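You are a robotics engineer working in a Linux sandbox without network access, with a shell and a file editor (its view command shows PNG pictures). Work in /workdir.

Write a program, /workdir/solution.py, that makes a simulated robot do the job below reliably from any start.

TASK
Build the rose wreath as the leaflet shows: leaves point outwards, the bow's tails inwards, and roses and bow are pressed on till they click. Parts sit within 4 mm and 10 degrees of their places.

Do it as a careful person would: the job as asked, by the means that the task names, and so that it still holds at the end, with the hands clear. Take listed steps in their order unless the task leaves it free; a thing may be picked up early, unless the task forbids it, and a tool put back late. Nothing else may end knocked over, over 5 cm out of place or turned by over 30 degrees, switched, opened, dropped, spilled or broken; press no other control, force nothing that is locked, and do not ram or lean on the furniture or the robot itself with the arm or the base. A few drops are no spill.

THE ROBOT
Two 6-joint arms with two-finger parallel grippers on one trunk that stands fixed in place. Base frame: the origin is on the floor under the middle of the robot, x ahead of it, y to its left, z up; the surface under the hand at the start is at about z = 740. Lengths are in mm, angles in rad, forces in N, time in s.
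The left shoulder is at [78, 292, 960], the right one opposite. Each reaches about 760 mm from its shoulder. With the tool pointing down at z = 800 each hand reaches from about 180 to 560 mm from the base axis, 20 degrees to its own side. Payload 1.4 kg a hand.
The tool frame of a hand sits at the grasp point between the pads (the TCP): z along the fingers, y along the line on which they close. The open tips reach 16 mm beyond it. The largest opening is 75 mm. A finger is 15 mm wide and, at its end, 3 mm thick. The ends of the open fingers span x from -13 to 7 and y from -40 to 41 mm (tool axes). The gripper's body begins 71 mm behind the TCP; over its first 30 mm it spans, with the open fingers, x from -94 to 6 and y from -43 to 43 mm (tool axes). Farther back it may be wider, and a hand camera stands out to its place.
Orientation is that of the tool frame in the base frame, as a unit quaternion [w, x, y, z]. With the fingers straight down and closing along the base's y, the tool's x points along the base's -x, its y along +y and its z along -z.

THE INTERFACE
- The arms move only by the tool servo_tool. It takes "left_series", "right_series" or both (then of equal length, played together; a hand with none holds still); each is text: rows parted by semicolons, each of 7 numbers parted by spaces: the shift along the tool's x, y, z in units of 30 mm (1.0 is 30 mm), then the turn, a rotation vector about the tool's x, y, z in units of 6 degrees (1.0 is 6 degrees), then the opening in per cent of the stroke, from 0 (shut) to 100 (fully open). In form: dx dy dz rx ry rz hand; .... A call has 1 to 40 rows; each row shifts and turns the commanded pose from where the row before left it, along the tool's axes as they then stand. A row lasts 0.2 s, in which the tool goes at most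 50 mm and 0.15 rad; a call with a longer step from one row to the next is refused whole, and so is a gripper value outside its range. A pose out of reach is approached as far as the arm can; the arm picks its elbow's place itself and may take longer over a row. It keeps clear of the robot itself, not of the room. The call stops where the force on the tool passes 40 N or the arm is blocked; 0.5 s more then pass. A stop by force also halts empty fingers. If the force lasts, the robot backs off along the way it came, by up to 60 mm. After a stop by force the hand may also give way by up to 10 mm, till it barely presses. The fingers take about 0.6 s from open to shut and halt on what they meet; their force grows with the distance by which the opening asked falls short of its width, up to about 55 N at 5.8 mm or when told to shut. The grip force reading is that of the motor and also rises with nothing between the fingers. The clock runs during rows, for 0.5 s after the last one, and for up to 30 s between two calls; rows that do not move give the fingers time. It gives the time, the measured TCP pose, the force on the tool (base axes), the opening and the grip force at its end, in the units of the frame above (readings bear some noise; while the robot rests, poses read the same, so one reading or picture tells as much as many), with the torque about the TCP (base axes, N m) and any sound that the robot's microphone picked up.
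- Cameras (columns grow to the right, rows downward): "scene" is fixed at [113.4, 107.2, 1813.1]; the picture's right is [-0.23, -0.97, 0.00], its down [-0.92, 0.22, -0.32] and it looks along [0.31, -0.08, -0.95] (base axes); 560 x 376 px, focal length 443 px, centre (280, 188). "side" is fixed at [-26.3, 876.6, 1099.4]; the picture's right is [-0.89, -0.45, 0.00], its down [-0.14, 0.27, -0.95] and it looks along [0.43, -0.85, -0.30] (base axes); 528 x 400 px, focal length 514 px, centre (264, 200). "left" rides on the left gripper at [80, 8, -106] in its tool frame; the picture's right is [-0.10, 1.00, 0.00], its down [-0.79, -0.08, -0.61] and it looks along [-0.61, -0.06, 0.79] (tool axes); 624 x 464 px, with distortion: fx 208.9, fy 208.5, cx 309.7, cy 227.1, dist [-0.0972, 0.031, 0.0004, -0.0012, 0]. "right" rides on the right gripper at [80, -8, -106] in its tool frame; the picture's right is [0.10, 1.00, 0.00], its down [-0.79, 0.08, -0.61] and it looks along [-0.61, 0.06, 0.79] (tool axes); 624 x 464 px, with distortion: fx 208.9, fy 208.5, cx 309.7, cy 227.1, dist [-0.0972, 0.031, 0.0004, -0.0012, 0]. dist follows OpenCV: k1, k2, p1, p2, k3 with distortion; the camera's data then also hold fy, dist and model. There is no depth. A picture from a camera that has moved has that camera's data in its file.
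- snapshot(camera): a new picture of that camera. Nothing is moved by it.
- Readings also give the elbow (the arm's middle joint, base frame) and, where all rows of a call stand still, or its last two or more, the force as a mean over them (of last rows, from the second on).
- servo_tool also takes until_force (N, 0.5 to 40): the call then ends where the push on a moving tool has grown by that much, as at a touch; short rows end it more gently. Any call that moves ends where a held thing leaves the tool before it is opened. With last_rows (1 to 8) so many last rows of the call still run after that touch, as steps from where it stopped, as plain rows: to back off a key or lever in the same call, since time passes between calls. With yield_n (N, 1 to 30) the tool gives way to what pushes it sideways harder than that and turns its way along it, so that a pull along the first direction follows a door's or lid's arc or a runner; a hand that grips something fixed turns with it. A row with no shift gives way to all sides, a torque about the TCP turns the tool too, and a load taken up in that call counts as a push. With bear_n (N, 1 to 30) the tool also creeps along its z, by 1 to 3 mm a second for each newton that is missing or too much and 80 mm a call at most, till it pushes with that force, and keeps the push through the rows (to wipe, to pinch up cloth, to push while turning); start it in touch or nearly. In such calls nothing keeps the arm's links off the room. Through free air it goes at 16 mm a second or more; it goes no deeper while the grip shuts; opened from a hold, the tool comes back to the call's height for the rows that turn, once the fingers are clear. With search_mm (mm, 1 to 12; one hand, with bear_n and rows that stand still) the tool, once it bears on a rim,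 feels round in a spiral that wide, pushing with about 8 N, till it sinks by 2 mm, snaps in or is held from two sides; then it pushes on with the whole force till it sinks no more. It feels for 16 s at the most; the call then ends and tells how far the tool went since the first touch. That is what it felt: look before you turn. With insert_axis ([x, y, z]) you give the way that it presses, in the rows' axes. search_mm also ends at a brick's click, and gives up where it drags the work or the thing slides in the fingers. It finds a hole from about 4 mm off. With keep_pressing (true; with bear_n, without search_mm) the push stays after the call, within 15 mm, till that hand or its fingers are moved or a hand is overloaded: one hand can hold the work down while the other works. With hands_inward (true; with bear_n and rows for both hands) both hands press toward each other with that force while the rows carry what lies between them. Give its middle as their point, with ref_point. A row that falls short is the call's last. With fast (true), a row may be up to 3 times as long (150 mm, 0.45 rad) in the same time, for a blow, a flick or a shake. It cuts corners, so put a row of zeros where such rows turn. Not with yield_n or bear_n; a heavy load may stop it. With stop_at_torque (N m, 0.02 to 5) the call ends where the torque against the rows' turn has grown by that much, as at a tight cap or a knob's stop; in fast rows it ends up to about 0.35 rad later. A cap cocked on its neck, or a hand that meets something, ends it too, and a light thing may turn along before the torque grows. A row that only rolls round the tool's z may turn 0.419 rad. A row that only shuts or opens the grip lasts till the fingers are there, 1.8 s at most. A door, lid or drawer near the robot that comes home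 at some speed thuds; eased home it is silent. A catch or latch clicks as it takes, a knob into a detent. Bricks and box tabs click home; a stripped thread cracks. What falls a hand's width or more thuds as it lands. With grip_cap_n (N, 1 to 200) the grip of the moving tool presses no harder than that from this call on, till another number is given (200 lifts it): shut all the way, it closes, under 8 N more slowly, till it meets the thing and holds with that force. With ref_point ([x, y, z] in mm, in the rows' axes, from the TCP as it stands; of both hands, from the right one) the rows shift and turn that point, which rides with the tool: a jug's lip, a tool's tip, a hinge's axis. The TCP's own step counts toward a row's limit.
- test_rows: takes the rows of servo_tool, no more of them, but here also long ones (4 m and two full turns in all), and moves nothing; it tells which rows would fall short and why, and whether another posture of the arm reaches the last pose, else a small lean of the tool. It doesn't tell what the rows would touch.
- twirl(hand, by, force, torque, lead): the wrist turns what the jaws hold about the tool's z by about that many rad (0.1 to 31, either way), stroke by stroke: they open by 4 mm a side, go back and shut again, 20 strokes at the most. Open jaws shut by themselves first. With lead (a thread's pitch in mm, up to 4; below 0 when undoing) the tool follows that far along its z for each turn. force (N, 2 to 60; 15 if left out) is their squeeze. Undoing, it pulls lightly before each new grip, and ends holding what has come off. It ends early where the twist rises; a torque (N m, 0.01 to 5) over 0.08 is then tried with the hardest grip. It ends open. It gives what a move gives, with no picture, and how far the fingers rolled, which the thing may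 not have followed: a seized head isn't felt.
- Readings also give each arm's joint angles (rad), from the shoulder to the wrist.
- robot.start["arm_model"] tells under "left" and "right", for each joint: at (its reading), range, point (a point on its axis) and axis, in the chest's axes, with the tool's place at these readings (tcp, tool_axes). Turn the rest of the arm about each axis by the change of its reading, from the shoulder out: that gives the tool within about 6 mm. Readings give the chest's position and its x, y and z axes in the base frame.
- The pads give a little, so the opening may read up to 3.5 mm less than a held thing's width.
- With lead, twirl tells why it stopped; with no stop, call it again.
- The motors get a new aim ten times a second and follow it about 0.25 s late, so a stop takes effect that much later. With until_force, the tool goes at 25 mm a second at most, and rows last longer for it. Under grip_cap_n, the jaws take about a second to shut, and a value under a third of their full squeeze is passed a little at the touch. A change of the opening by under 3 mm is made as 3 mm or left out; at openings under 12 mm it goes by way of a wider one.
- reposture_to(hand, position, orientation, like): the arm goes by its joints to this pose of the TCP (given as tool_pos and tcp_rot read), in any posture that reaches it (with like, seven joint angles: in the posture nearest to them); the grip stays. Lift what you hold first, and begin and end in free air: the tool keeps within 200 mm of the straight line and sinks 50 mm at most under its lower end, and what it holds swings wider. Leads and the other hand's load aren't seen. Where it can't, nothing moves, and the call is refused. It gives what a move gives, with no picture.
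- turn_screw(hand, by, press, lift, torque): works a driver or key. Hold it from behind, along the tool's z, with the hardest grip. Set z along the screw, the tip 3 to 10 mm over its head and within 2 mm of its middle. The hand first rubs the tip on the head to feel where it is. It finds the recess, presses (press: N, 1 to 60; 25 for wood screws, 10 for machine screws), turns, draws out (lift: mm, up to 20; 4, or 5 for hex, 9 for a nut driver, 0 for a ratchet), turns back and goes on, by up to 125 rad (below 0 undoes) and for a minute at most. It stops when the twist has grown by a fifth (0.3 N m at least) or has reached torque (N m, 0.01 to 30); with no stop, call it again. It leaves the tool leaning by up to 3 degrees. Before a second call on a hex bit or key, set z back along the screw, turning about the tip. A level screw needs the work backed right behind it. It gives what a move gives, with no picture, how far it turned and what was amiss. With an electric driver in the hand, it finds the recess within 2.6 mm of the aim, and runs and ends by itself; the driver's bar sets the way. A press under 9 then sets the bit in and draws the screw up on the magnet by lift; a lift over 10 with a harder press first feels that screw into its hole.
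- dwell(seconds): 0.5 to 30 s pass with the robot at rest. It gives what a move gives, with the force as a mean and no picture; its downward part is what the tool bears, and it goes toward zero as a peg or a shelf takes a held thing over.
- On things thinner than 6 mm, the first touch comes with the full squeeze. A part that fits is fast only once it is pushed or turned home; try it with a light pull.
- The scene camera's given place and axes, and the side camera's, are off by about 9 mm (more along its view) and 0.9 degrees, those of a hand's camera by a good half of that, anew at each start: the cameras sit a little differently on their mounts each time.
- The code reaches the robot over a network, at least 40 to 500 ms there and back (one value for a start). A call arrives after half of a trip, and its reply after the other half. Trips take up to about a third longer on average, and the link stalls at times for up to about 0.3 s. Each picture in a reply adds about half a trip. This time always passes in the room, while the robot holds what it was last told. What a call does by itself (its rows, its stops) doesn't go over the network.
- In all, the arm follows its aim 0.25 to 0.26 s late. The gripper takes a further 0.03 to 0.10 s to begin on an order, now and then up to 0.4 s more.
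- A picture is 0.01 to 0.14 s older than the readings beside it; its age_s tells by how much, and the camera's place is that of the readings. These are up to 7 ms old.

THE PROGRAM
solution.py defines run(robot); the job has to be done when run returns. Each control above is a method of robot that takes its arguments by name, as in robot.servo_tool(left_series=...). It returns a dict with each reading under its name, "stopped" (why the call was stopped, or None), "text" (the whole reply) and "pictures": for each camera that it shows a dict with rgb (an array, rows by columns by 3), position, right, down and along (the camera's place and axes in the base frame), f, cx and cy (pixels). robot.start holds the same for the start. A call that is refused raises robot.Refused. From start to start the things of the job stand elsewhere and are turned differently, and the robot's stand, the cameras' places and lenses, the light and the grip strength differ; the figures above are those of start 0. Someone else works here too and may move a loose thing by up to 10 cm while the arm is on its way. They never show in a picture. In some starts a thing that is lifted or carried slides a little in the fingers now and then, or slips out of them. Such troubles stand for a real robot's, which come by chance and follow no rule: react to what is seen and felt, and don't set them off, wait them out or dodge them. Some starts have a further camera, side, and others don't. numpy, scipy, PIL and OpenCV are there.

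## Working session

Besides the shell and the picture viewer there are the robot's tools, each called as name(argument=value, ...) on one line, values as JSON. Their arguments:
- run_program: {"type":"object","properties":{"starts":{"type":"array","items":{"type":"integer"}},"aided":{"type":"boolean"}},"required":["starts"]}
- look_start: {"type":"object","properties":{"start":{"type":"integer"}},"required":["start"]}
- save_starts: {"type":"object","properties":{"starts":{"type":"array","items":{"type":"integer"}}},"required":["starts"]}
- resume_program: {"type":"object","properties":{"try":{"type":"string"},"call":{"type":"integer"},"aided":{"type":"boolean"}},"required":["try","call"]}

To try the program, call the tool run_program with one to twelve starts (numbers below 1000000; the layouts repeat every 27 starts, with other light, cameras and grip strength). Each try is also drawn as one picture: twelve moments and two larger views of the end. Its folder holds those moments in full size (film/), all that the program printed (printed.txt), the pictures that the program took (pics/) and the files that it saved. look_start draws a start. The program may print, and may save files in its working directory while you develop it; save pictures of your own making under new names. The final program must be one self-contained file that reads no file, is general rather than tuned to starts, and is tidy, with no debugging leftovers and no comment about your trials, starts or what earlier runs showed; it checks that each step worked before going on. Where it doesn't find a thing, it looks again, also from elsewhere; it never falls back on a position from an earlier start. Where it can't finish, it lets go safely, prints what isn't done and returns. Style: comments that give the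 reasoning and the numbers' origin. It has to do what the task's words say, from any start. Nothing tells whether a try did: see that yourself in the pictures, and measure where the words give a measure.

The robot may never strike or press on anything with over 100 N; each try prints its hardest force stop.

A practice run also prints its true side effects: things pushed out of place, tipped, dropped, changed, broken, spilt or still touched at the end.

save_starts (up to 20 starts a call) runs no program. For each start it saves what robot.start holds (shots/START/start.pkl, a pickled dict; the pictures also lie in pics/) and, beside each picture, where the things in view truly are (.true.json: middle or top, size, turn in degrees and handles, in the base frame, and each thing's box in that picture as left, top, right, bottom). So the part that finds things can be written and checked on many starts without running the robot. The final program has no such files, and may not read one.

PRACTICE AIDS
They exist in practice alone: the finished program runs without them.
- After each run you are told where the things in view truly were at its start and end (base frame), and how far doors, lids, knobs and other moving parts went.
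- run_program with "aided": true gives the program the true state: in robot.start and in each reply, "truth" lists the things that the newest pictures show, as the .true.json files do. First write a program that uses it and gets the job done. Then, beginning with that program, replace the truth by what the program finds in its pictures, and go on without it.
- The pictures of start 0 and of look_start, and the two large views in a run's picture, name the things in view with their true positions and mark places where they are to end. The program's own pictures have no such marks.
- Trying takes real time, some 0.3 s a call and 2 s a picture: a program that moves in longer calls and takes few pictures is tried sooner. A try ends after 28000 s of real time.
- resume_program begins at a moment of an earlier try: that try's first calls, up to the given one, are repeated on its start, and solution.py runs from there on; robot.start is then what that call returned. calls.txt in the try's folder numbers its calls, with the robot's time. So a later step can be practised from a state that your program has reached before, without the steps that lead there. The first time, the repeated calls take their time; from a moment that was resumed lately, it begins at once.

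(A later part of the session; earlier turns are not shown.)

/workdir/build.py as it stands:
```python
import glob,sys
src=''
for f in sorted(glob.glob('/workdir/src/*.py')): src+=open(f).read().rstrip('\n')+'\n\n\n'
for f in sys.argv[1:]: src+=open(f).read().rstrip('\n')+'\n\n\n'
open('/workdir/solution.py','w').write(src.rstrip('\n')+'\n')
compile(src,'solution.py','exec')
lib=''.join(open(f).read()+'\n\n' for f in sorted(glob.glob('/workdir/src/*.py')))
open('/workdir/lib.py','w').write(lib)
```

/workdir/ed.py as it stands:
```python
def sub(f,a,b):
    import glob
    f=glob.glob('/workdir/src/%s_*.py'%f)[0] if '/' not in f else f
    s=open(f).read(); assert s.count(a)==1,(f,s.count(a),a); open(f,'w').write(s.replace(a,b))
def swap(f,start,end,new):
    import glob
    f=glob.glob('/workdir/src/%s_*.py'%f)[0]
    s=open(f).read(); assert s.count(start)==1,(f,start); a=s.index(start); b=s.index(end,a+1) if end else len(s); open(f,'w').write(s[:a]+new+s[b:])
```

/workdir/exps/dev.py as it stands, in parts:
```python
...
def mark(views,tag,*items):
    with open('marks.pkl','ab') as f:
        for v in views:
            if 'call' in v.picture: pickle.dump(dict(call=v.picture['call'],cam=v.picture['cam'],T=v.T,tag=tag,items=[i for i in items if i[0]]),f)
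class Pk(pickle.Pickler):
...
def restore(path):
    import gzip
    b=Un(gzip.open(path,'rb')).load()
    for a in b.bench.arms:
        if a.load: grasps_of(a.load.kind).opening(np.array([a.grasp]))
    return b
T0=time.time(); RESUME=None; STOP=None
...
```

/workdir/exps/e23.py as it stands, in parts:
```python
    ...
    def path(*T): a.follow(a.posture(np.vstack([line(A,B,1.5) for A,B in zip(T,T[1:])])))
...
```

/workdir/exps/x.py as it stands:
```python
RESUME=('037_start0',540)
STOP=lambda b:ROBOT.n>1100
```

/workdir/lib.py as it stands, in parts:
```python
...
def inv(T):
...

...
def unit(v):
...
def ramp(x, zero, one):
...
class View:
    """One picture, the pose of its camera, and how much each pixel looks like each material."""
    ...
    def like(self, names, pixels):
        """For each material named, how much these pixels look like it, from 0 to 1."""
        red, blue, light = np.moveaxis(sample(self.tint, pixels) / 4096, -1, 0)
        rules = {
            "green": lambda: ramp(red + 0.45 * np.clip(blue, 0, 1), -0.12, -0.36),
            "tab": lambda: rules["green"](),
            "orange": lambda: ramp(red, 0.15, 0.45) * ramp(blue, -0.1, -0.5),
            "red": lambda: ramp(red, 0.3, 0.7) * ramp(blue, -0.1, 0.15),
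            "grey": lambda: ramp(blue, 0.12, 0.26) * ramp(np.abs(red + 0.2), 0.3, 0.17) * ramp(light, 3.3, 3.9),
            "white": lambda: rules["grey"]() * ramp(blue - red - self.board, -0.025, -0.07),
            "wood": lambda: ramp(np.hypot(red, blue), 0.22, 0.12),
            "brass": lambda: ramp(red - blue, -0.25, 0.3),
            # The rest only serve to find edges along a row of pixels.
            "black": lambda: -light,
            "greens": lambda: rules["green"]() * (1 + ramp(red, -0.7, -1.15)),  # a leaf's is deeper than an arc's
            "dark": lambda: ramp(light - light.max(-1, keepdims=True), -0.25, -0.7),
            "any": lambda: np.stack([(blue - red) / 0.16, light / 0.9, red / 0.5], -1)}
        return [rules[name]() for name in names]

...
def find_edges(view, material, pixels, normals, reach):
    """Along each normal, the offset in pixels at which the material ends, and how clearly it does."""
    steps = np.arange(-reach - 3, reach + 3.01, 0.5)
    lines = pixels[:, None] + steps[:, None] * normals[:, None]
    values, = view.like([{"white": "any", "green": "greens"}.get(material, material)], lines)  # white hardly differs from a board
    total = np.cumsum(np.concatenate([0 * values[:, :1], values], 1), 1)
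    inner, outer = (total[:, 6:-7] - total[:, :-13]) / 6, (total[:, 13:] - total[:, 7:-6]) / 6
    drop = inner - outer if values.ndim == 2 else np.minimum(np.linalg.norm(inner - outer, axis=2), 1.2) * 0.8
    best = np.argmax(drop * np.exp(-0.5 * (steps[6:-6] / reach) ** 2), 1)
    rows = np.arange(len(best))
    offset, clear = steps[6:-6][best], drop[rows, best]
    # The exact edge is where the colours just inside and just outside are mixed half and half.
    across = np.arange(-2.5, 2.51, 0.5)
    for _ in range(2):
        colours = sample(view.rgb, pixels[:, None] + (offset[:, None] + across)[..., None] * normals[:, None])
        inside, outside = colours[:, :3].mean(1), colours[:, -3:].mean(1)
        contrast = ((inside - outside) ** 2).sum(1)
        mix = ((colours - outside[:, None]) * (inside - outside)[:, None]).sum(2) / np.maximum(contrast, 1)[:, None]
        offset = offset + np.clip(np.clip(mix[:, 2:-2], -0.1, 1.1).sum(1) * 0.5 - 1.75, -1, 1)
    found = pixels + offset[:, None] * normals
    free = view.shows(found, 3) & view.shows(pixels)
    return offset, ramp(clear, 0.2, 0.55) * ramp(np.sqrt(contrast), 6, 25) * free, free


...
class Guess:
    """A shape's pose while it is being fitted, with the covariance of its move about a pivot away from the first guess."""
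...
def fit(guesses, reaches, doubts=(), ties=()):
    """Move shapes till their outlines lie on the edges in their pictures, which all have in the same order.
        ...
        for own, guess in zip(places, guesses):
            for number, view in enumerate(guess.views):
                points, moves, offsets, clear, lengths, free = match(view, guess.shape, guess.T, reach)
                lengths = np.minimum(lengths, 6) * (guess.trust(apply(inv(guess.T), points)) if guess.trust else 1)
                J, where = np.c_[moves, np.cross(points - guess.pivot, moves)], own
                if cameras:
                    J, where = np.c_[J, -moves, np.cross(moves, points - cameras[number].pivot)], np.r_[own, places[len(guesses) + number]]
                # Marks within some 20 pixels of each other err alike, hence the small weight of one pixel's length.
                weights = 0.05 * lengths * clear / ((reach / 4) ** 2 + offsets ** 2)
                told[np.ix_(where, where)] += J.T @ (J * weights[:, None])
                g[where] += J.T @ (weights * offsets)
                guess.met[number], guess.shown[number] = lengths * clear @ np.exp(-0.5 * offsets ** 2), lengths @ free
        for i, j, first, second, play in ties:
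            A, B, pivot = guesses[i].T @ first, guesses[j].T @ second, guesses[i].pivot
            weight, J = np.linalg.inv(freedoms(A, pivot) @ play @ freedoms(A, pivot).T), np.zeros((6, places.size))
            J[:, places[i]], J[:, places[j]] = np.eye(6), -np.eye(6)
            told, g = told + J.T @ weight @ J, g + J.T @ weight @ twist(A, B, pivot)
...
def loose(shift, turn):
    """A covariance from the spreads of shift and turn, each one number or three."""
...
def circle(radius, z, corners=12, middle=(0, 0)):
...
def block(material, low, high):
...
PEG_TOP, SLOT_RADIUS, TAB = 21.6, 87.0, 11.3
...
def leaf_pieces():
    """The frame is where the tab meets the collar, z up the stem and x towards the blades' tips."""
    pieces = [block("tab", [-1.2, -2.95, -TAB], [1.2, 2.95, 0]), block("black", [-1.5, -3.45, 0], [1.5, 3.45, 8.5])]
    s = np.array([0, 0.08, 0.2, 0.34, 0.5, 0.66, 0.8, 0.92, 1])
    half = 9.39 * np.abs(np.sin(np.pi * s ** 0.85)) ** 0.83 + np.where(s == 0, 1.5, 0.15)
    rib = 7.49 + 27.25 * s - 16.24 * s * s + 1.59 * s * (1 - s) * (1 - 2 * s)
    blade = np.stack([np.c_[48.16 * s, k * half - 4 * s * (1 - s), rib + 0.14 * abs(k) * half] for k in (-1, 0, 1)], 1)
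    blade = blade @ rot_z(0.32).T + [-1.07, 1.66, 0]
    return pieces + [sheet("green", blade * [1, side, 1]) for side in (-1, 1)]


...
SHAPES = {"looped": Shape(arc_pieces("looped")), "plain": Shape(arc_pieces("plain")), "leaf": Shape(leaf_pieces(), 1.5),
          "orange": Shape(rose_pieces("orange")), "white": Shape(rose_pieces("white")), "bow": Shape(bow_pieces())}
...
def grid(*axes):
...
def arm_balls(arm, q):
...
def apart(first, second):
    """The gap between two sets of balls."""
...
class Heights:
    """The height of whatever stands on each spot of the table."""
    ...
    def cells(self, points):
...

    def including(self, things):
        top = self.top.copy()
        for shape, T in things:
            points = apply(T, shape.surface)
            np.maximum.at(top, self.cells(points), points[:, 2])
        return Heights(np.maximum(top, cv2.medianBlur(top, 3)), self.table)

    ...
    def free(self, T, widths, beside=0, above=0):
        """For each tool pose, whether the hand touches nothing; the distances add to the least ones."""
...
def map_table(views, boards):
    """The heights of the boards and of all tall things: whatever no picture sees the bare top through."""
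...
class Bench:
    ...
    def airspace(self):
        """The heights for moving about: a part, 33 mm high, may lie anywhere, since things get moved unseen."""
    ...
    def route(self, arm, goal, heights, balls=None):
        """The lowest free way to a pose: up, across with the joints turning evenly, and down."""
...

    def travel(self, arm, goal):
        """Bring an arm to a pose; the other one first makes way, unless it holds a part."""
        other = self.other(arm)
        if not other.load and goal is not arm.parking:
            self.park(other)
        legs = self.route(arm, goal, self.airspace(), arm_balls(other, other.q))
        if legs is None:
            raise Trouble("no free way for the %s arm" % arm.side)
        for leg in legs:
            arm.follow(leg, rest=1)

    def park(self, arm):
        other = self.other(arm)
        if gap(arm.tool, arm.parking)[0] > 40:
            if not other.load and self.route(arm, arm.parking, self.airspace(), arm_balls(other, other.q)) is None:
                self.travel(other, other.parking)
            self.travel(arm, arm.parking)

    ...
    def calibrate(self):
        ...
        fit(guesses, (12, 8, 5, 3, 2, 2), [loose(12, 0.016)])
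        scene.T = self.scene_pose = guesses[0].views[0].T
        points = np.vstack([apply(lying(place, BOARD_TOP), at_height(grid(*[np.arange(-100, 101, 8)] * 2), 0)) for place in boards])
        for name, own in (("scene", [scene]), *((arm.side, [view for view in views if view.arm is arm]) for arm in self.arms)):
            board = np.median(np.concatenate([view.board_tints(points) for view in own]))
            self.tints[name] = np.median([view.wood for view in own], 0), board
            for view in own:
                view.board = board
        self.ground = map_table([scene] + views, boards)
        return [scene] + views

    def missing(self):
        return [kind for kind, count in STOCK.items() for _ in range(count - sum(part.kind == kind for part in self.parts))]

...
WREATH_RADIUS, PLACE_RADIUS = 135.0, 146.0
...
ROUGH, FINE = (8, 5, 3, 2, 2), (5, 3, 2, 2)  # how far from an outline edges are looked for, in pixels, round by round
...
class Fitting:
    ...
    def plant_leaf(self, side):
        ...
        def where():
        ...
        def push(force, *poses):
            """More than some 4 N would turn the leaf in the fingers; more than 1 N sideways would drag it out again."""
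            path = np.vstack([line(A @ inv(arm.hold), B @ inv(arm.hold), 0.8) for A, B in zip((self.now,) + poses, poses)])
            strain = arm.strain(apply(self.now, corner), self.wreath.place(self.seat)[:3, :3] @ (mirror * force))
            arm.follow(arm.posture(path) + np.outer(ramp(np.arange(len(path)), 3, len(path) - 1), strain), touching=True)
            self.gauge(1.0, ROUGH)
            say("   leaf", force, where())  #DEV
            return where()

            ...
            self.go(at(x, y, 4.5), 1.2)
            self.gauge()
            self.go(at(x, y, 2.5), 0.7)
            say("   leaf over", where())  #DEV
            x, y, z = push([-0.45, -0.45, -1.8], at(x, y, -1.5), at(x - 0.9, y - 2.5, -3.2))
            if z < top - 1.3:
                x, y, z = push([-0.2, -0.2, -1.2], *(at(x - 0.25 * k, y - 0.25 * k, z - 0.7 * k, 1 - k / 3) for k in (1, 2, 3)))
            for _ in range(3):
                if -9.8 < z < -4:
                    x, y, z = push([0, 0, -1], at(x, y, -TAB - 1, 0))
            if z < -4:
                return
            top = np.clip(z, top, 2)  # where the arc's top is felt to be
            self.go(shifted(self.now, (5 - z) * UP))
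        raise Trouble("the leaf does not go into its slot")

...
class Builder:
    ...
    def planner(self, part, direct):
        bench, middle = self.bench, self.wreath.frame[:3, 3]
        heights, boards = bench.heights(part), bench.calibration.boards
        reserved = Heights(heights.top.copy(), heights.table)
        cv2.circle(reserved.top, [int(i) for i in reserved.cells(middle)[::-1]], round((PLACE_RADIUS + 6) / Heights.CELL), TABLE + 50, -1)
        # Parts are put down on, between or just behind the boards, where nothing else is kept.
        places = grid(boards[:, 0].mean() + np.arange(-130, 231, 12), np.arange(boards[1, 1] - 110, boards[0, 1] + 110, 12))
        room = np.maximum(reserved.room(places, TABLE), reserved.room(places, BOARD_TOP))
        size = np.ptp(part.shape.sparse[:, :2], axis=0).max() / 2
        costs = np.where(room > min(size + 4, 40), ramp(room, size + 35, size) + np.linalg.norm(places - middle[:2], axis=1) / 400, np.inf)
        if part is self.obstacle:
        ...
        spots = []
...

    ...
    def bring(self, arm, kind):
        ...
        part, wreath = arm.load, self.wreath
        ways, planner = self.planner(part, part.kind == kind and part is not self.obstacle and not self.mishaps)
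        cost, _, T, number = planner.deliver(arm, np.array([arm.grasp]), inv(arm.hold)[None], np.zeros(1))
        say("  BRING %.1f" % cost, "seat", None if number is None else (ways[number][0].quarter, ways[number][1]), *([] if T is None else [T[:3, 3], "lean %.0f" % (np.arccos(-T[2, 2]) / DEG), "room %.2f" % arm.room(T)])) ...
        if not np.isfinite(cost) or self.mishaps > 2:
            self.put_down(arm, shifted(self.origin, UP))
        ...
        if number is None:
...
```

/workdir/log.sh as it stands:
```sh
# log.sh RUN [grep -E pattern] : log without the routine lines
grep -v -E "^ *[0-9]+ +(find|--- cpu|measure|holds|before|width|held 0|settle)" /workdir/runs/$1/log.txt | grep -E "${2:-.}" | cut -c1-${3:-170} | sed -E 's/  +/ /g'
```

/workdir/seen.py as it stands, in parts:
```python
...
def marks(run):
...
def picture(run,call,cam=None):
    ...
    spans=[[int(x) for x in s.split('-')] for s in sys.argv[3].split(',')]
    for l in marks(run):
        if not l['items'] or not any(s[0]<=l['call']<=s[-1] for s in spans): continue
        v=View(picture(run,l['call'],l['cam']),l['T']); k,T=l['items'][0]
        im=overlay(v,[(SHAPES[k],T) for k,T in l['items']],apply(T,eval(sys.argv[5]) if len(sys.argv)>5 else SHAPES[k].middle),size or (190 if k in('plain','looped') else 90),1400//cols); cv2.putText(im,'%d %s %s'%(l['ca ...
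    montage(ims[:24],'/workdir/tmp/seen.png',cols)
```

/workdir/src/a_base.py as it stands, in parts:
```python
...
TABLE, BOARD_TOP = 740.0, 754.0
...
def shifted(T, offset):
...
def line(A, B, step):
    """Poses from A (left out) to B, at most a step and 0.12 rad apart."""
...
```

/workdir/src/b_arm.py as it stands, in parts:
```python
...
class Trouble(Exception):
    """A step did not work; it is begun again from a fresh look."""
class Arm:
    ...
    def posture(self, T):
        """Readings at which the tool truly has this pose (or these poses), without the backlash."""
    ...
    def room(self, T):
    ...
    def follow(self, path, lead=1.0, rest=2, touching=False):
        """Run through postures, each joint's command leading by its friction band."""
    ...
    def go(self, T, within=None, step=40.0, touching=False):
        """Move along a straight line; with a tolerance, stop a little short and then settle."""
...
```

View /workdir/tmp/a.png

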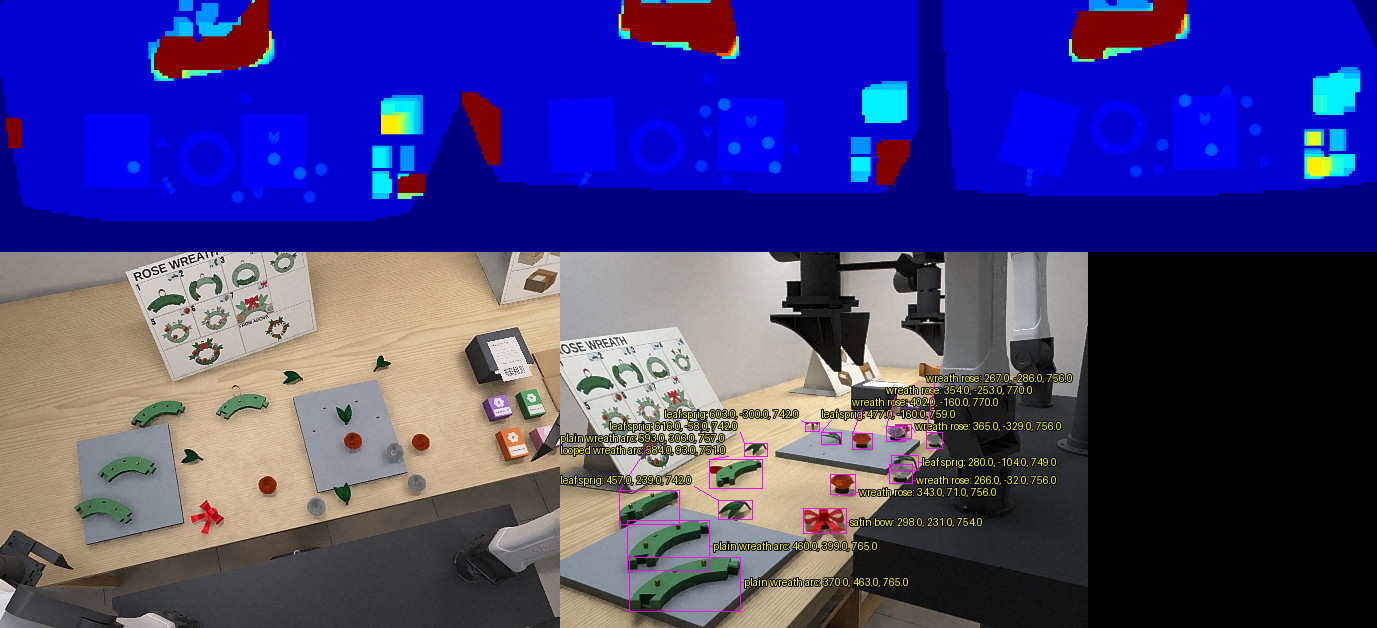

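```bash
cd /workdir && export OMP_NUM_THREADS=1 && python3 - <<'E'
from ed import *
swap('h','    def travel(self, arm, goal):','    def park(self, arm):','''    def back_off(self, arm, heights, balls):
        """Rise out of a tight place, away from the other arm."""
        options = [line(arm.tool, shifted(arm.tool, 45.0 * way), 15) for way in grid([-2, -1, 0, 1, 2], [-2, -1, 0, 1, 2], [1, 2])]
        gaps = [min(apart(arm_balls(arm, q), balls) for q in arm.posture(path[2::2]))
                if arm.room(path[-1]) > 0 and heights.free(path[2:], arm.width).all() else -np.inf for path in options]
        if max(gaps) > min(30, apart(arm_balls(arm, arm.q), balls)):
            arm.go(options[np.argmax(gaps)][-1], step=20)

    def travel(self, arm, goal):
        """Bring an arm to a pose; the other one first makes way, unless it holds a part."""
        other, heights = self.other(arm), self.airspace()
        if not other.load and goal is not arm.parking:
            with contextlib.suppress(Trouble):
                self.park(other)
        balls = arm_balls(other, other.q)
        if self.route(arm, goal, heights, balls) is None:
            self.back_off(arm, heights, balls)
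        legs = self.route(arm, goal, heights, balls)
        if legs is None:
            raise Trouble("no free way for the %s arm" % arm.side)
        for leg in legs:
            arm.follow(leg, rest=1)

''')
sub('h','''        if self.route(arm, goal, heights, balls) is None:
            self.back_off(arm, heights, balls)
        legs = self.route(arm, goal, heights, balls)
        if legs is None:
''','''        legs = self.route(arm, goal, heights, balls)
        if legs is None:
            self.back_off(arm, heights, balls)
            legs = self.route(arm, goal, heights, balls)
        if legs is None:
''')
sub('h','''        self.ground = map_table([scene] + views, boards)
''','''        self.ground = map_table([scene] + views, boards)
        for arm in self.arms:  # no picture shows the table under a parked hand, but there is room, as the hand is there
            under = self.ground.within(arm.parking[:3, 3], 200)
            self.ground.top[under] = np.minimum(self.ground.top[under], arm.parking[2, 3] - 60)
''')
sub('f','''    def including(self, things):''','''    def within(self, point, radius):
        return np.linalg.norm(np.moveaxis(np.indices(self.SIZE), 0, 2) * self.CELL + self.CORNER - point[:2], axis=2) < radius

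    def including(self, things):''')
sub('k','''        cv2.circle(reserved.top, [int(i) for i in reserved.cells(middle)[::-1]], round((PLACE_RADIUS + 6) / Heights.CELL), TABLE + 50, -1)
''','''        reserved.top[reserved.within(middle, PLACE_RADIUS + 6)] = TABLE + 50
''')
sub('j','''np.outer(ramp(np.arange(len(path)), 3, len(path) - 1), strain)''','''np.outer(ramp(np.arange(1, len(path) + 1) / len(path), 0.5, 1), strain)''')
sub('j','if -9.8 < z < -4:','if -9 < z < -4:')
sub('k','part is not self.obstacle and not self.mishaps)','part is not self.obstacle and self.mishaps < 2)')
sub('k','or self.mishaps > 2:','or self.mishaps > 3:')
sub('exps/dev.py','''    for a in b.bench.arms:
''','''    for a in b.bench.arms:
        u=b.bench.ground.within(a.parking[:3,3],200); b.bench.ground.top[u]=np.minimum(b.bench.ground.top[u],870)
''')
E
python3 build.py exps/dev.py exps/x.py
```

```text
(no output)
```

resume_program(try="037_start0", call=540, aided=true)

```text
start 0: the program ran to its end; ended at 1895 s after 579 calls; force stops 0; side effects: none; picture: runs/043_start0/film.png
truly, at the start (base frame, mm): looped wreath arc middle [584.0, 93.0, 751.0], turned -84.0 degrees; plain wreath arc middle [593.0, 306.0, 757.0], turned -77.0 degrees; plain wreath arc middle [460.0, 399.0, 765.0], turned -90.0 degrees; plain wreath arc middle [370.0, 463.0, 765.0], turned -108.0 degrees; leaf sprig middle [457.0, 239.0, 742.0], turned 67.0 degrees; leaf sprig middle [477.0, -160.0, 759.0], turned 0.0 degrees; leaf sprig middle [280.0, -104.0, 749.0], turned 7.0 degrees; leaf sprig middle [616.0, -58.0, 742.0], turned 74.0 degrees; leaf sprig middle [603.0, -300.0, 742.0], turned -58.0 degrees; wreath rose middle [343.0, 71.0, 756.0], turned -41.0 degrees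; wreath rose middle [365.0, -329.0, 756.0], turned 51.0 degrees; wreath rose middle [402.0, -160.0, 770.0], turned -90.0 degrees; wreath rose middle [354.0, -253.0, 770.0], turned -13.0 degrees; wreath rose middle [266.0, -32.0, 756.0], turned 49.0 degrees; wreath rose middle [267.0, -286.0, 756.0], turned 55.0 degrees; satin bow middle [298.0, 231.0, 754.0], turned -148.0 degrees
truly, at the end (base frame, mm): looped wreath arc middle [492.0, 86.0, 751.0], turned -86.0 degrees; plain wreath arc middle [336.0, 79.0, 751.0], turned 94.0 degrees; plain wreath arc middle [409.0, 13.0, 751.0], turned -176.0 degrees; plain wreath arc middle [403.0, 151.0, 751.0], turned 4.0 degrees; leaf sprig middle [413.0, -26.0, 759.0], turned -86.0 degrees; leaf sprig middle [505.0, 37.0, 759.0], turned -24.0 degrees; leaf sprig middle [499.0, 139.0, 759.0], turned 32.0 degrees; leaf sprig middle [399.0, 190.0, 759.0], turned 94.0 degrees; leaf sprig middle [297.0, 75.0, 759.0], turned -176.0 degrees; wreath rose middle [370.0, 341.0, 770.0], turned 11.0 degrees; wreath rose middle [365.0, -329.0, 756.0], turned 51.0 degrees; wreath rose middle [402.0, -160.0, 770.0], turned -90.0 degrees; wreath rose middle [354.0, -253.0, 770.0], turned -13.0 degrees; wreath rose middle [266.0, -32.0, 756.0], turned 49.0 degrees; wreath rose middle [267.0, -286.0, 756.0], turned 55.0 degrees; satin bow middle [298.0, 231.0, 754.0], turned -148.0 degrees
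Setback: the leaf does not go into its slot
Setback: the leaf does not sit in its place
```

```bash
cd /workdir && ./log.sh 043_start0 . 160
```

```text
 540 BRING 0.1 seat (2, 1) [276.6 75.6 781.6] lean 2 room 0.74
 545 witness 1.3 0.0 265.0 [ 0.3 -0.8 0.6] own [-0.3 0.3 0.9]
 562 leaf over [2.1 3.4 2. ]
 565 leaf [-0.45, -0.45, -1.8] [-2.2 2.7 -0.7]
 578 leaf over [1.6 3.3 2.3]
 581 leaf [-0.45, -0.45, -1.8] [ 1.6 1.7 -3.9]
 584 leaf [-0.2, -0.2, -1.2] [ 0.8 0.4 -5.3]
 587 leaf [0, 0, -1] [ 1. 0.8 -8.7]
 590 leaf [0, 0, -1] [ 1. 0.9 -8.7]
 593 leaf [0, 0, -1] [ 1.1 0.8 -8.6]
 597 FETCH leaf [606. -57.2 740.9] tilt 33
 602 plan 6.3 right grip 0 cost 0.2 lean 42 room 0.11 at [606.5 -56.9 742.4]
 623 held 29 [ 0.1 0.3 0.3 -1. 0.3 0.4] [90.] [179.]
 623 BRING 5.1 seat None [495.7 -89.9 773.1] lean 42 room 0.26
 632 FETCH leaf [493.8 -86.9 755.2] tilt 34
 637 plan 0.7 right grip 0 cost 0.2 lean 10 room 0.29 at [495.4 -88.9 753.3]
 649 BRING 0.4 seat (0, 1) [486.7 30.6 778.8] lean 21 room 0.23
 653 witness 1.4 0.0 265.0 [0.3 0.8 0.5] own [-0.1 -0.3 1. ]
 664 leaf over [2.1 4. 2.2]
 667 leaf [-0.45, -0.45, -1.8] [ 1.5 1.1 -2.9]
 670 leaf [-0.2, -0.2, -1.2] [-0.4 2.7 1. ]
 686 leaf over [2.3 3.7 2.1]
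 689 leaf [-0.45, -0.45, -1.8] [ 1.4 2.7 -0.5]
 692 leaf [-0.2, -0.2, -1.2] [-0.1 4.6 1.3]
 708 leaf over [1.4 4.4 3. ]
 711 leaf [-0.45, -0.45, -1.8] [ 1.7 3.2 -0.3]
 714 leaf [-0.2, -0.2, -1.2] [1.1 4.6 1.2]
 728 leaf over [2.4 2.6 2.8]
 731 leaf [-0.45, -0.45, -1.8] [ 2.9 2.8 -0. ]
 734 leaf [-0.2, -0.2, -1.2] [3.3 4.5 1.1]
 750 leaf over [2.5 4.6 2.5]
 753 leaf [-0.45, -0.45, -1.8] [ 2.8 4.5 -0.3]
 756 leaf [-0.2, -0.2, -1.2] [3. 5.5 1.4]
 769 leaf over [0.8 2.7 2.4]
 772 leaf [-0.45, -0.45, -1.8] [ 1.3 2.9 -1.6]
 775 leaf [-0.2, -0.2, -1.2] [3.4 5.6 1.3]
 789 leaf over [3. 3. 2.5]
 792 leaf [-0.45, -0.45, -1.8] [ 4.8 3.6 -0.4]
 795 leaf [-0.2, -0.2, -1.2] [6.1 6. 1.4]
 806 leaf over [1.3 6.5 2.8]
 809 leaf [-0.45, -0.45, -1.8] [ 1.6 5.3 -0.2]
 812 leaf [-0.2, -0.2, -1.2] [3.3 7.8 1.4]
 824 leaf over [1.3 1.8 2.8]
 827 leaf [-0.45, -0.45, -1.8] [ 0.6 1.5 -1. ]
 830 leaf [-0.2, -0.2, -1.2] [2.7 4.5 0.9]
 844 leaf over [4.3 4.8 2.1]
 847 leaf [-0.45, -0.45, -1.8] [3.1 4.7 0.2]
 848 SETBACK the leaf does not go into its slot
 848 BRING 5.5 seat None [486.7 -83.6 772.7] lean 9 room 0.25
 857 FETCH leaf [ 466. -159.8 758.4] tilt 3
 862 plan 1.0 right grip 0 cost 0.0 lean 28 room 0.68 at [ 467.5 -158.6 758.3]
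 878 BRING 0.8 seat (0, 1) [492.6 34.7 775.2] lean 29 room 0.10
 882 witness 1.4 0.0 320.0 [0.3 0.8 0.5] own [-0.9 0.2 0.3]
 889 held 29 [ 4.6 -0.9 0. -0.3 -2.4 -0. ] [ 10. 125.] [ 75. 195.]
 891 leaf over [2.4 3.5 2.8]
 894 held 29 [-1.1 0.2 0.1 -0. 0.8 -0. ] [ 3. 124.] [ 98. 193.]
 894 leaf [-0.45, -0.45, -1.8] [-1.1 1.3 -0.6]
 907 leaf over [1.6 3.5 3. ]
 910 held 29 [-0.6 0.1 0. 0. 0.3 -0.1] [ 7. 114.] [ 95. 198.]
 910 leaf [-0.45, -0.45, -1.8] [ 0.9 3.5 -1. ]
 921 leaf over [1.7 4.3 2.6]
 924 held 29 [-0.6 0.1 -0.1 0.1 0.5 -0.1] [ 12. 118.] [ 95. 199.]
 924 leaf [-0.45, -0.45, -1.8] [ 0.3 3.3 -1.4]
 927 leaf [-0.2, -0.2, -1.2] [0.5 4.6 0.8]
 943 leaf over [2.1 2.1 1.9]
 946 held 29 [ 7.6 -3. -0.6 -2.2 -1.9 -3.8] [ 15. 110.] [ 96. 189.]
 946 leaf [-0.45, -0.45, -1.8] [10.8 2.6 -3.7]
 949 leaf [-0.2, -0.2, -1.2] [ 8.3 0.6 -6.9]
 952 held 29 [ 0.2 0.2 -0.1 0.4 -0.3 0.5] [ 11. 121.] [ 73. 191.]
 952 leaf [0, 0, -1] [ 8.6 0.8 -10. ]
 956 SETBACK the leaf does not sit in its place
 956 FETCH leaf [500.2 35.2 758.3] tilt 1
 961 FETCH leaf [ 269. -103.5 748.6] tilt 17
 966 plan 0.8 left grip 0 cost 0.2 lean 12 room 0.42 at [ 269. -102.9 748.3]
 984 BRING 0.5 seat (0, 1) [488.4 138.7 782.7] lean 29 room 0.55
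 988 witness 2.7 0.0 390.0 [ 0.4 -0.9 0.3] own [-0.7 -0.6 0.4]
1004 leaf over [2.5 3. 3.4]
1007 leaf [-0.45, -0.45, -1.8] [ 1.3 1. -3.5]
1010 leaf [-0.2, -0.2, -1.2] [-0.2 0.3 -9.5]
1014 FETCH leaf [447.3 239.6 741.3] tilt 34
1019 plan 0.6 left grip 0 cost 0.2 lean 17 room 0.47 at [448.8 241.4 740.3]
1031 BRING 0.2 seat (3, -1) [404.5 -26.5 781. ] lean 14 room 0.37
1035 witness 1.3 0.0 265.0 [-0.8 -0. 0.5] own [0.3 0.8 0.6]
1041 held 29 [ 0.1 0.2 0.2 -0.3 -0.1 -0. ] [ 17. 137.] [127. 186.]
1047 leaf over [2.1 3.7 2.4]
1050 held 29 [ 0.2 0.5 0.2 -0.6 -0.4 0.1] [ 25. 119.] [121. 191.]
1050 leaf [-0.45, -0.45, -1.8] [ 0.5 1.7 -1.6]
1053 leaf [-0.2, -0.2, -1.2] [-0.1 0.4 -5.8]
1056 leaf [0, 0, -1] [ 0.1 0.6 -9.8]
1060 FETCH leaf [496.2 -90. 758. ] tilt 34
1065 plan 0.9 left grip 0 cost 0.2 lean 26 room 0.15 at [495.4 -90.7 755.1]
1085 BRING 0.2 seat (1, -1) [391.7 195.5 781.4] lean 6 room 0.65
1089 witness 2.0 0.0 390.0 [ 0.6 -0.7 0.5] own [-0.2 0.2 1. ]
1100 leaf over [2.5 3.5 2.5]
1103 leaf [-0.45, -0.45, -1.8] [ 2.1 0.7 -2.8]
1106 leaf [-0.2, -0.2, -1.2] [ 1.4 -0.1 -4.7]
1109 leaf [0, 0, -1] [ 1.4 0.5 -8.8]
1112 leaf [0, 0, -1] [ 1.6 0.5 -8.4]
1115 leaf [0, 0, -1] [ 1.5 0.7 -8.6]
```

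```bash
cd /workdir && export OMP_NUM_THREADS=1 && cat >> seen.py <<'E'
E
python3 - <<'E'
import re
s=open('/workdir/seen.py').read()
s=s.replace("        if not l['items'] or","        if len(sys.argv)>6 and not l['tag'].startswith(sys.argv[6]): continue\n        if not l['items'] or").replace("eval(sys.argv[5]) if len(sys.argv)>5 else","eval(sys.argv[5]) if len(sys.argv)>5 and sys.argv[5]!='-' else").replace("    for l in marks(run):","    for l in {(l['call'],l['tag'][:4]):l for l in marks(run)}.values():")
open('/workdir/seen.py','w').write(s)
E
python3 seen.py 043_start0 80 663-667,669-670,893-894,945-946,1049-1050,1102-1103 4 - meas
```

```text
(no output)
```

View /workdir/tmp/seen.png

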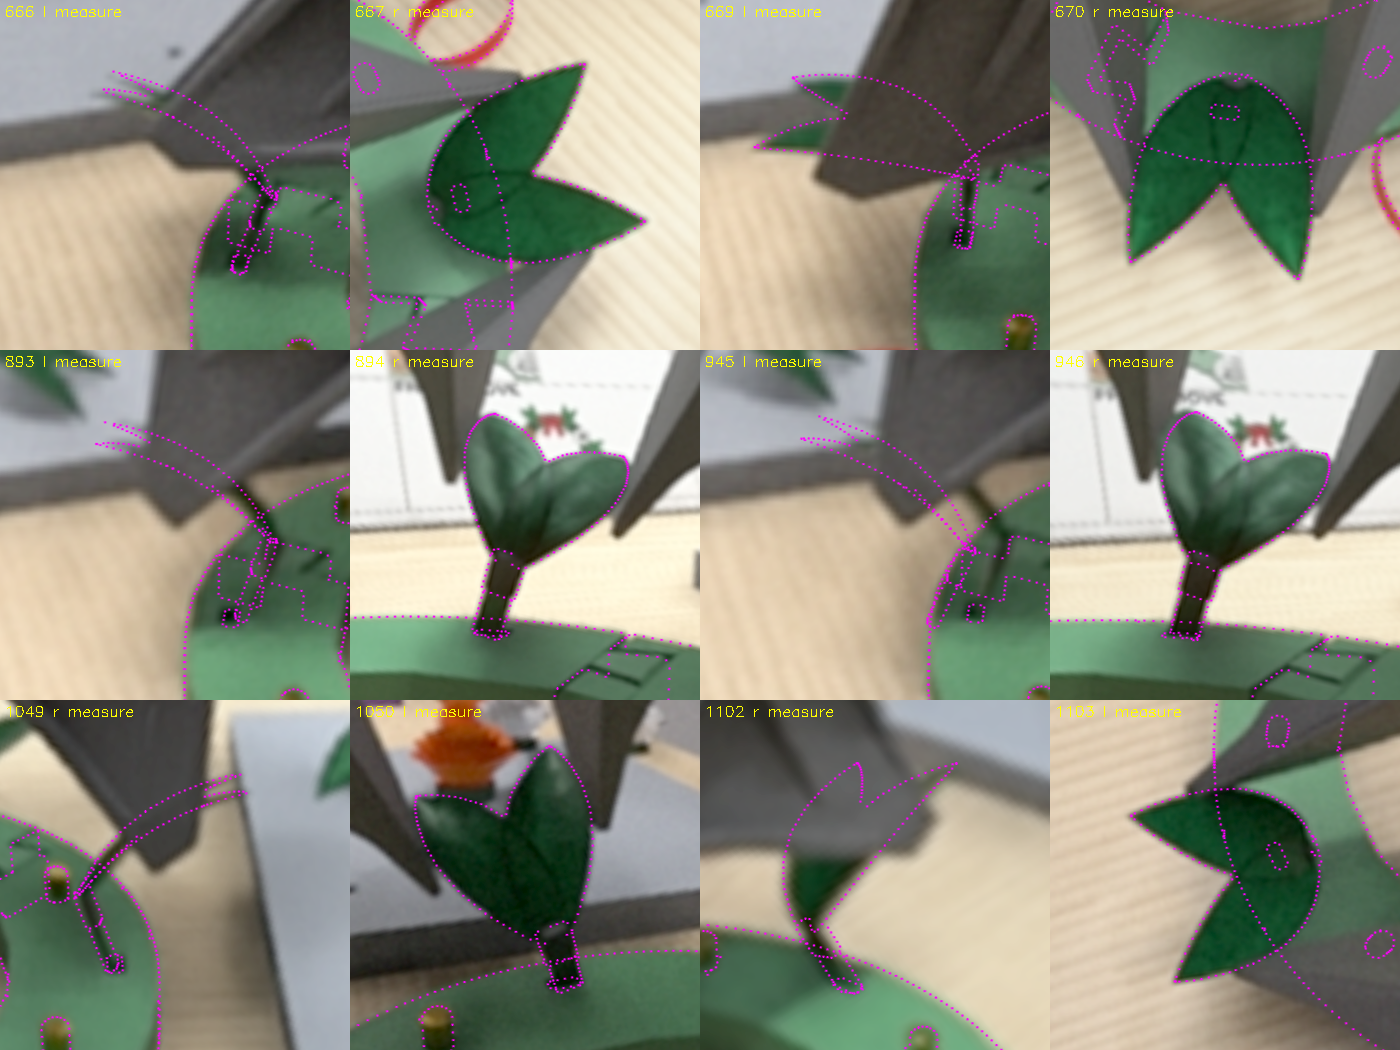

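```bash
cd /workdir && export OMP_NUM_THREADS=1 && cp lib.py tmp/lib_old.py && python3 - <<'E'
from ed import *
sub('d','block("tab",','block("black",')
sub('c','''            "tab": lambda: rules["green"](),
''','')
sub('c','''        inside, outside = colours[:, :3].mean(1), colours[:, -3:].mean(1)
''','''        outside, deep, near = colours[:, -3:].mean(1), colours[:, :3].mean(1), colours[:, 2:5].mean(1)
        inside = np.where((((near - outside) ** 2 - (deep - outside) ** 2).sum(1) > 0)[:, None], near, deep)  # a stem is only two pixels wide
''')
sub('exps/dev.py',"tag=tag,items","hidden=cv2.imencode('.png',v.hidden)[1],wood=v.wood,board=v.board,tag=tag,items")
E
python3 build.py exps/dev.py exps/x.py; cat > tmp/t1.py <<'E'
from seen import *
ms={(l['call'],l['tag'][:4]):l for l in marks('043_start0')}
ims=[]
for c in (666,669,893,909,923,945,1049,1102):
    ls=[ms[c,'meas'],ms[c+1,'meas']]
    vs=[View(picture('043_start0',l['call']),l['T']) for l in ls]
    T=ls[0]['items'][0][1]
    out=[]
    for d in (-4,0,4):
        ray=unit(T[:3,3]-vs[1].T[:3,3])
        g=Guess(SHAPES['leaf'],shifted(T,d*ray),loose(2,0.06),vs,trust=lambda p:p[:,0]<8); fit([g],ROUGH)
        out.append('%s %s'%((inv(T)@g.T@[0,0,-TAB,1])[:3].round(1),g.met.round()))
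    print(c,*out,g.shown.round())
E
python3 tmp/t1.py
```

```text
666 [ 0.7 -0.  -9.1] [22. 33.] [ -0.1  -0.4 -11.4] [31. 30.] [ -1.3  -0.6 -14.1] [20. 27.] [87. 43.]
669 [ 0.6  0.4 -9.2] [29. 31.] [  0.3   0.2 -11.3] [34. 32.] [  0.2   0.3 -14.2] [26. 26.] [82. 46.]
893 [-1.9 -0.1 -9.8] [15. 92.] [ -0.4  -0.1 -11.1] [12. 94.] [  2.7   0.1 -13.5] [ 8. 91.] [ 71. 121.]
909 [ -1.1  -0.1 -10.1] [12. 93.] [  0.3  -0.  -11.4] [15. 93.] [  2.8   0.2 -13.3] [ 3. 94.] [ 69. 124.]
923 [-1.1 -0.1 -9.9] [ 6. 95.] [  0.4  -0.  -11.2] [14. 99.] [  3.3   0.2 -13.2] [  4. 100.] [ 69. 126.]
945 [-2.3 -0.  -9.3] [ 4. 91.] [  0.1   0.2 -11.4] [16. 91.] [  1.6   0.4 -12.9] [ 6. 86.] [ 65. 114.]
1049 [-0.7 -0.  -9.2] [18. 82.] [  0.2  -0.1 -11.3] [34. 81.] [  0.9  -0.2 -12.8] [28. 78.] [ 87. 106.]
1102 [ 1.8  0.3 -9.4] [27. 32.] [  0.2   0.3 -11.4] [33. 31.] [ -1.5   0.  -14.1] [21. 31.] [46. 46.]
```

```bash
cd /workdir && export OMP_NUM_THREADS=1 && for p in 1 2; do sed "s|weights = 0.05 \* lengths \* clear / ((reach / 4) \*\* 2 + offsets \*\* 2)|weights = 0.05 * (reach/2)**$p * lengths * clear / ((reach / 4) ** 2 + offsets ** 2)|" solution.py > lib.py; python3 tmp/t1.py; echo; done; python3 build.py exps/dev.py exps/x.py; cat build.py findtest.py
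```

```text
666 [ 0.8 -0.  -9.6] [25. 31.] [ -0.1  -0.3 -11.6] [29. 28.] [ -1.2  -0.5 -14.1] [21. 28.] [83. 46.]
669 [ 0.5  0.5 -9.6] [31. 31.] [  0.3   0.2 -11.3] [34. 32.] [  0.2   0.3 -14. ] [28. 29.] [81. 48.]
893 [-1.9 -0.1 -9.8] [15. 94.] [ -0.4  -0.1 -11.1] [13. 94.] [  2.7   0.1 -13.5] [ 8. 91.] [ 71. 121.]
909 [ -1.   -0.1 -10.2] [13. 94.] [  0.4  -0.  -11.4] [15. 93.] [  2.8   0.2 -13.2] [ 3. 94.] [ 69. 124.]
923 [ -0.4  -0.1 -10.3] [ 10. 101.] [  0.5  -0.  -11.3] [14. 99.] [  3.4   0.2 -13.3] [  4. 101.] [ 70. 126.]
945 [-2.   0.  -9.6] [ 6. 90.] [  0.1   0.2 -11.4] [16. 90.] [  1.    0.4 -12.5] [11. 87.] [ 69. 114.]
1049 [-0.5 -0.  -9.5] [21. 84.] [  0.2  -0.1 -11.3] [35. 82.] [  0.7  -0.2 -12.7] [30. 78.] [ 82. 110.]
1102 [ 1.7  0.3 -9.7] [28. 33.] [  0.2   0.4 -11.4] [33. 32.] [ -1.4   0.1 -14. ] [21. 31.] [46. 45.]

666 [  0.9  -0.  -10.2] [30. 31.] [ -0.1  -0.3 -11.7] [29. 30.] [ -1.1  -0.6 -14.1] [23. 27.] [84. 44.]
669 [ 0.5  0.5 -9.9] [33. 32.] [  0.3   0.3 -11.3] [34. 33.] [  0.2   0.3 -13.7] [30. 29.] [83. 46.]
893 [-1.8 -0.1 -9.8] [16. 94.] [ -0.4  -0.1 -11. ] [13. 94.] [  2.6   0.1 -13.5] [ 8. 91.] [ 70. 121.]
909 [ -0.9  -0.1 -10.2] [15. 95.] [  0.4  -0.  -11.4] [15. 93.] [  2.8   0.2 -13.2] [ 3. 94.] [ 69. 124.]
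923 [ -0.2  -0.1 -10.5] [13. 98.] [  0.5  -0.  -11.3] [14. 97.] [  3.6   0.2 -13.4] [ 3. 96.] [ 71. 121.]
945 [-1.7  0.  -9.7] [ 7. 91.] [  0.1   0.2 -11.4] [16. 90.] [  0.7   0.3 -12.3] [14. 86.] [ 68. 115.]
1049 [-0.5 -0.  -9.5] [21. 84.] [  0.2  -0.1 -11.3] [35. 82.] [  0.7  -0.2 -12.7] [31. 78.] [ 84. 110.]
1102 [ 1.6  0.4 -9.8] [29. 31.] [  0.2   0.4 -11.4] [33. 32.] [ -1.4   0.3 -13.7] [24. 30.] [47. 44.]

import glob,sys
src=''
for f in sorted(glob.glob('/workdir/src/*.py')): src+=open(f).read().rstrip('\n')+'\n\n\n'
for f in sys.argv[1:]: src+=open(f).read().rstrip('\n')+'\n\n\n'
open('/workdir/solution.py','w').write(src.rstrip('\n')+'\n')
compile(src,'solution.py','exec')
lib=''.join(open(f).read()+'\n\n' for f in sorted(glob.glob('/workdir/src/*.py')))
open('/workdir/lib.py','w').write(lib)
import sys,time
from dev import *
from truth import things
NAME={'looped':'looped wreath arc','plain':'plain wreath arc','leaf':'leaf sprig','orange':'wreath rose','white':'wreath rose','bow':'satin bow'}
CEN={'looped':[91.3,-1.6,10.8],'plain':[74.5,-1.6,10.8],'leaf':[21.5,0,4.5],'orange':[0,0,16],'white':[0,0,16],'bow':[-18.5,0,14.4]}
def compare(found,start,verbose=False):
    tr=[t for t in things(start%27) if t['name'] in NAME.values()]; rows=[]
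    for k,T in found:
        c=apply(T,CEN[k]); t=min([t for t in tr if t['name']==NAME[k]],key=lambda t:np.linalg.norm(c-t['centre']))
        yaw=heading_of(T)/DEG-(0 if k=='leaf' else 90)
        rows.append((k,t,c-t['centre'],np.arccos(np.clip(T[2,2],-1,1))/DEG-t['tilt'],0 if k in ROSES or t['tilt']>50 else (yaw-t['yaw']+180)%360-180))
    X=np.array([r[1]['centre'] for r in rows]); D=np.array([r[2] for r in rows]); m=np.median(D,0); bad=[]
    for k,t,d,dt,dy in rows:
        if verbose or np.linalg.norm(d-m)>7 or abs(dt)>12 or abs(dy)>10: bad.append('%s %s t%d d%s dt%d dy%d'%(k,t['centre'],t['tilt'],(d-m).round(),dt,dy))
    miss=[(t['name'],t['centre'],t['tilt']) for t in tr if not any(r[1] is t and np.linalg.norm(r[2]-m)<25 for r in rows)]
    return 'n%d off%s'%(len(rows),m.round())+''.join('\n    '+x for x in bad)+('\n    MISSING %s'%miss if miss else '')
def views_of(run):
    d=load(run); log=d[2][:17]; views=[]
    for l in log[1:]:
        v=View(l['pic'],l['T']); views.append(v.behind([(hand_shape(75),l['tool'])]) if 0 else v)
        cv2.fillPoly(v.hidden,[np.array([[232,195],[385,195],[480,290],[430,464],[200,464],[140,290]])],255)
    sc=View(log[0]['pic']); gs=[Guess(BOARD,lying(p),loose(1e-3,1e-5),[sc],trust=lambda P:P[:,2]>13.5) for p in d[4]]
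    fit(gs,(12,8,5,3,2,2),[loose(12,.016)]); sc.T=gs[0].views[0].T
    P=np.vstack([apply(lying(p),at_height(grid(np.arange(-120,121,8),np.arange(-105,106,8)),14)) for p in d[4]])
    for grp in ([sc],views[:8],views[8:]):
        t=[v.board_tints(P) for v in grp]; m=np.median(np.concatenate(t))
        for v,x in zip(grp,t): v.board=m
        if '-v' in sys.argv: print(round(m,3),[(int(1000*(np.median(x)-m)),int(1000*(np.percentile(x,5)-m))) for x in t if len(x)>50])
    return [sc]+views,d[4]
if __name__=='__main__':
    run=sys.argv[1]; views,boards=views_of(run); t=time.time(); ground=map_table(views,boards); print(time.time()-t)
    found=find_parts(views,ground,[],[k for k,n in STOCK.items() for _ in range(n)]); print(time.time()-t)
    for l in find_parts.log:
        if l[3]>.4 or '-v' in sys.argv: print(*l[:4],' '.join('%d%s%d'%(100*q,k,t) for q,k,t in l[4]))
    print(compare(found,int(run.split('start')[1])))
    H=ground.including([(SHAPES[k],T) for k,T in found]); im=cv2.applyColorMap(np.clip(np.sqrt(H.top-TABLE+.01)*15,0,255).astype(np.uint8),cv2.COLORMAP_JET); im[~H.table]//=3; cv2.imwrite('tmp/h_%s.png'%run,im[::-1,::-1])
```

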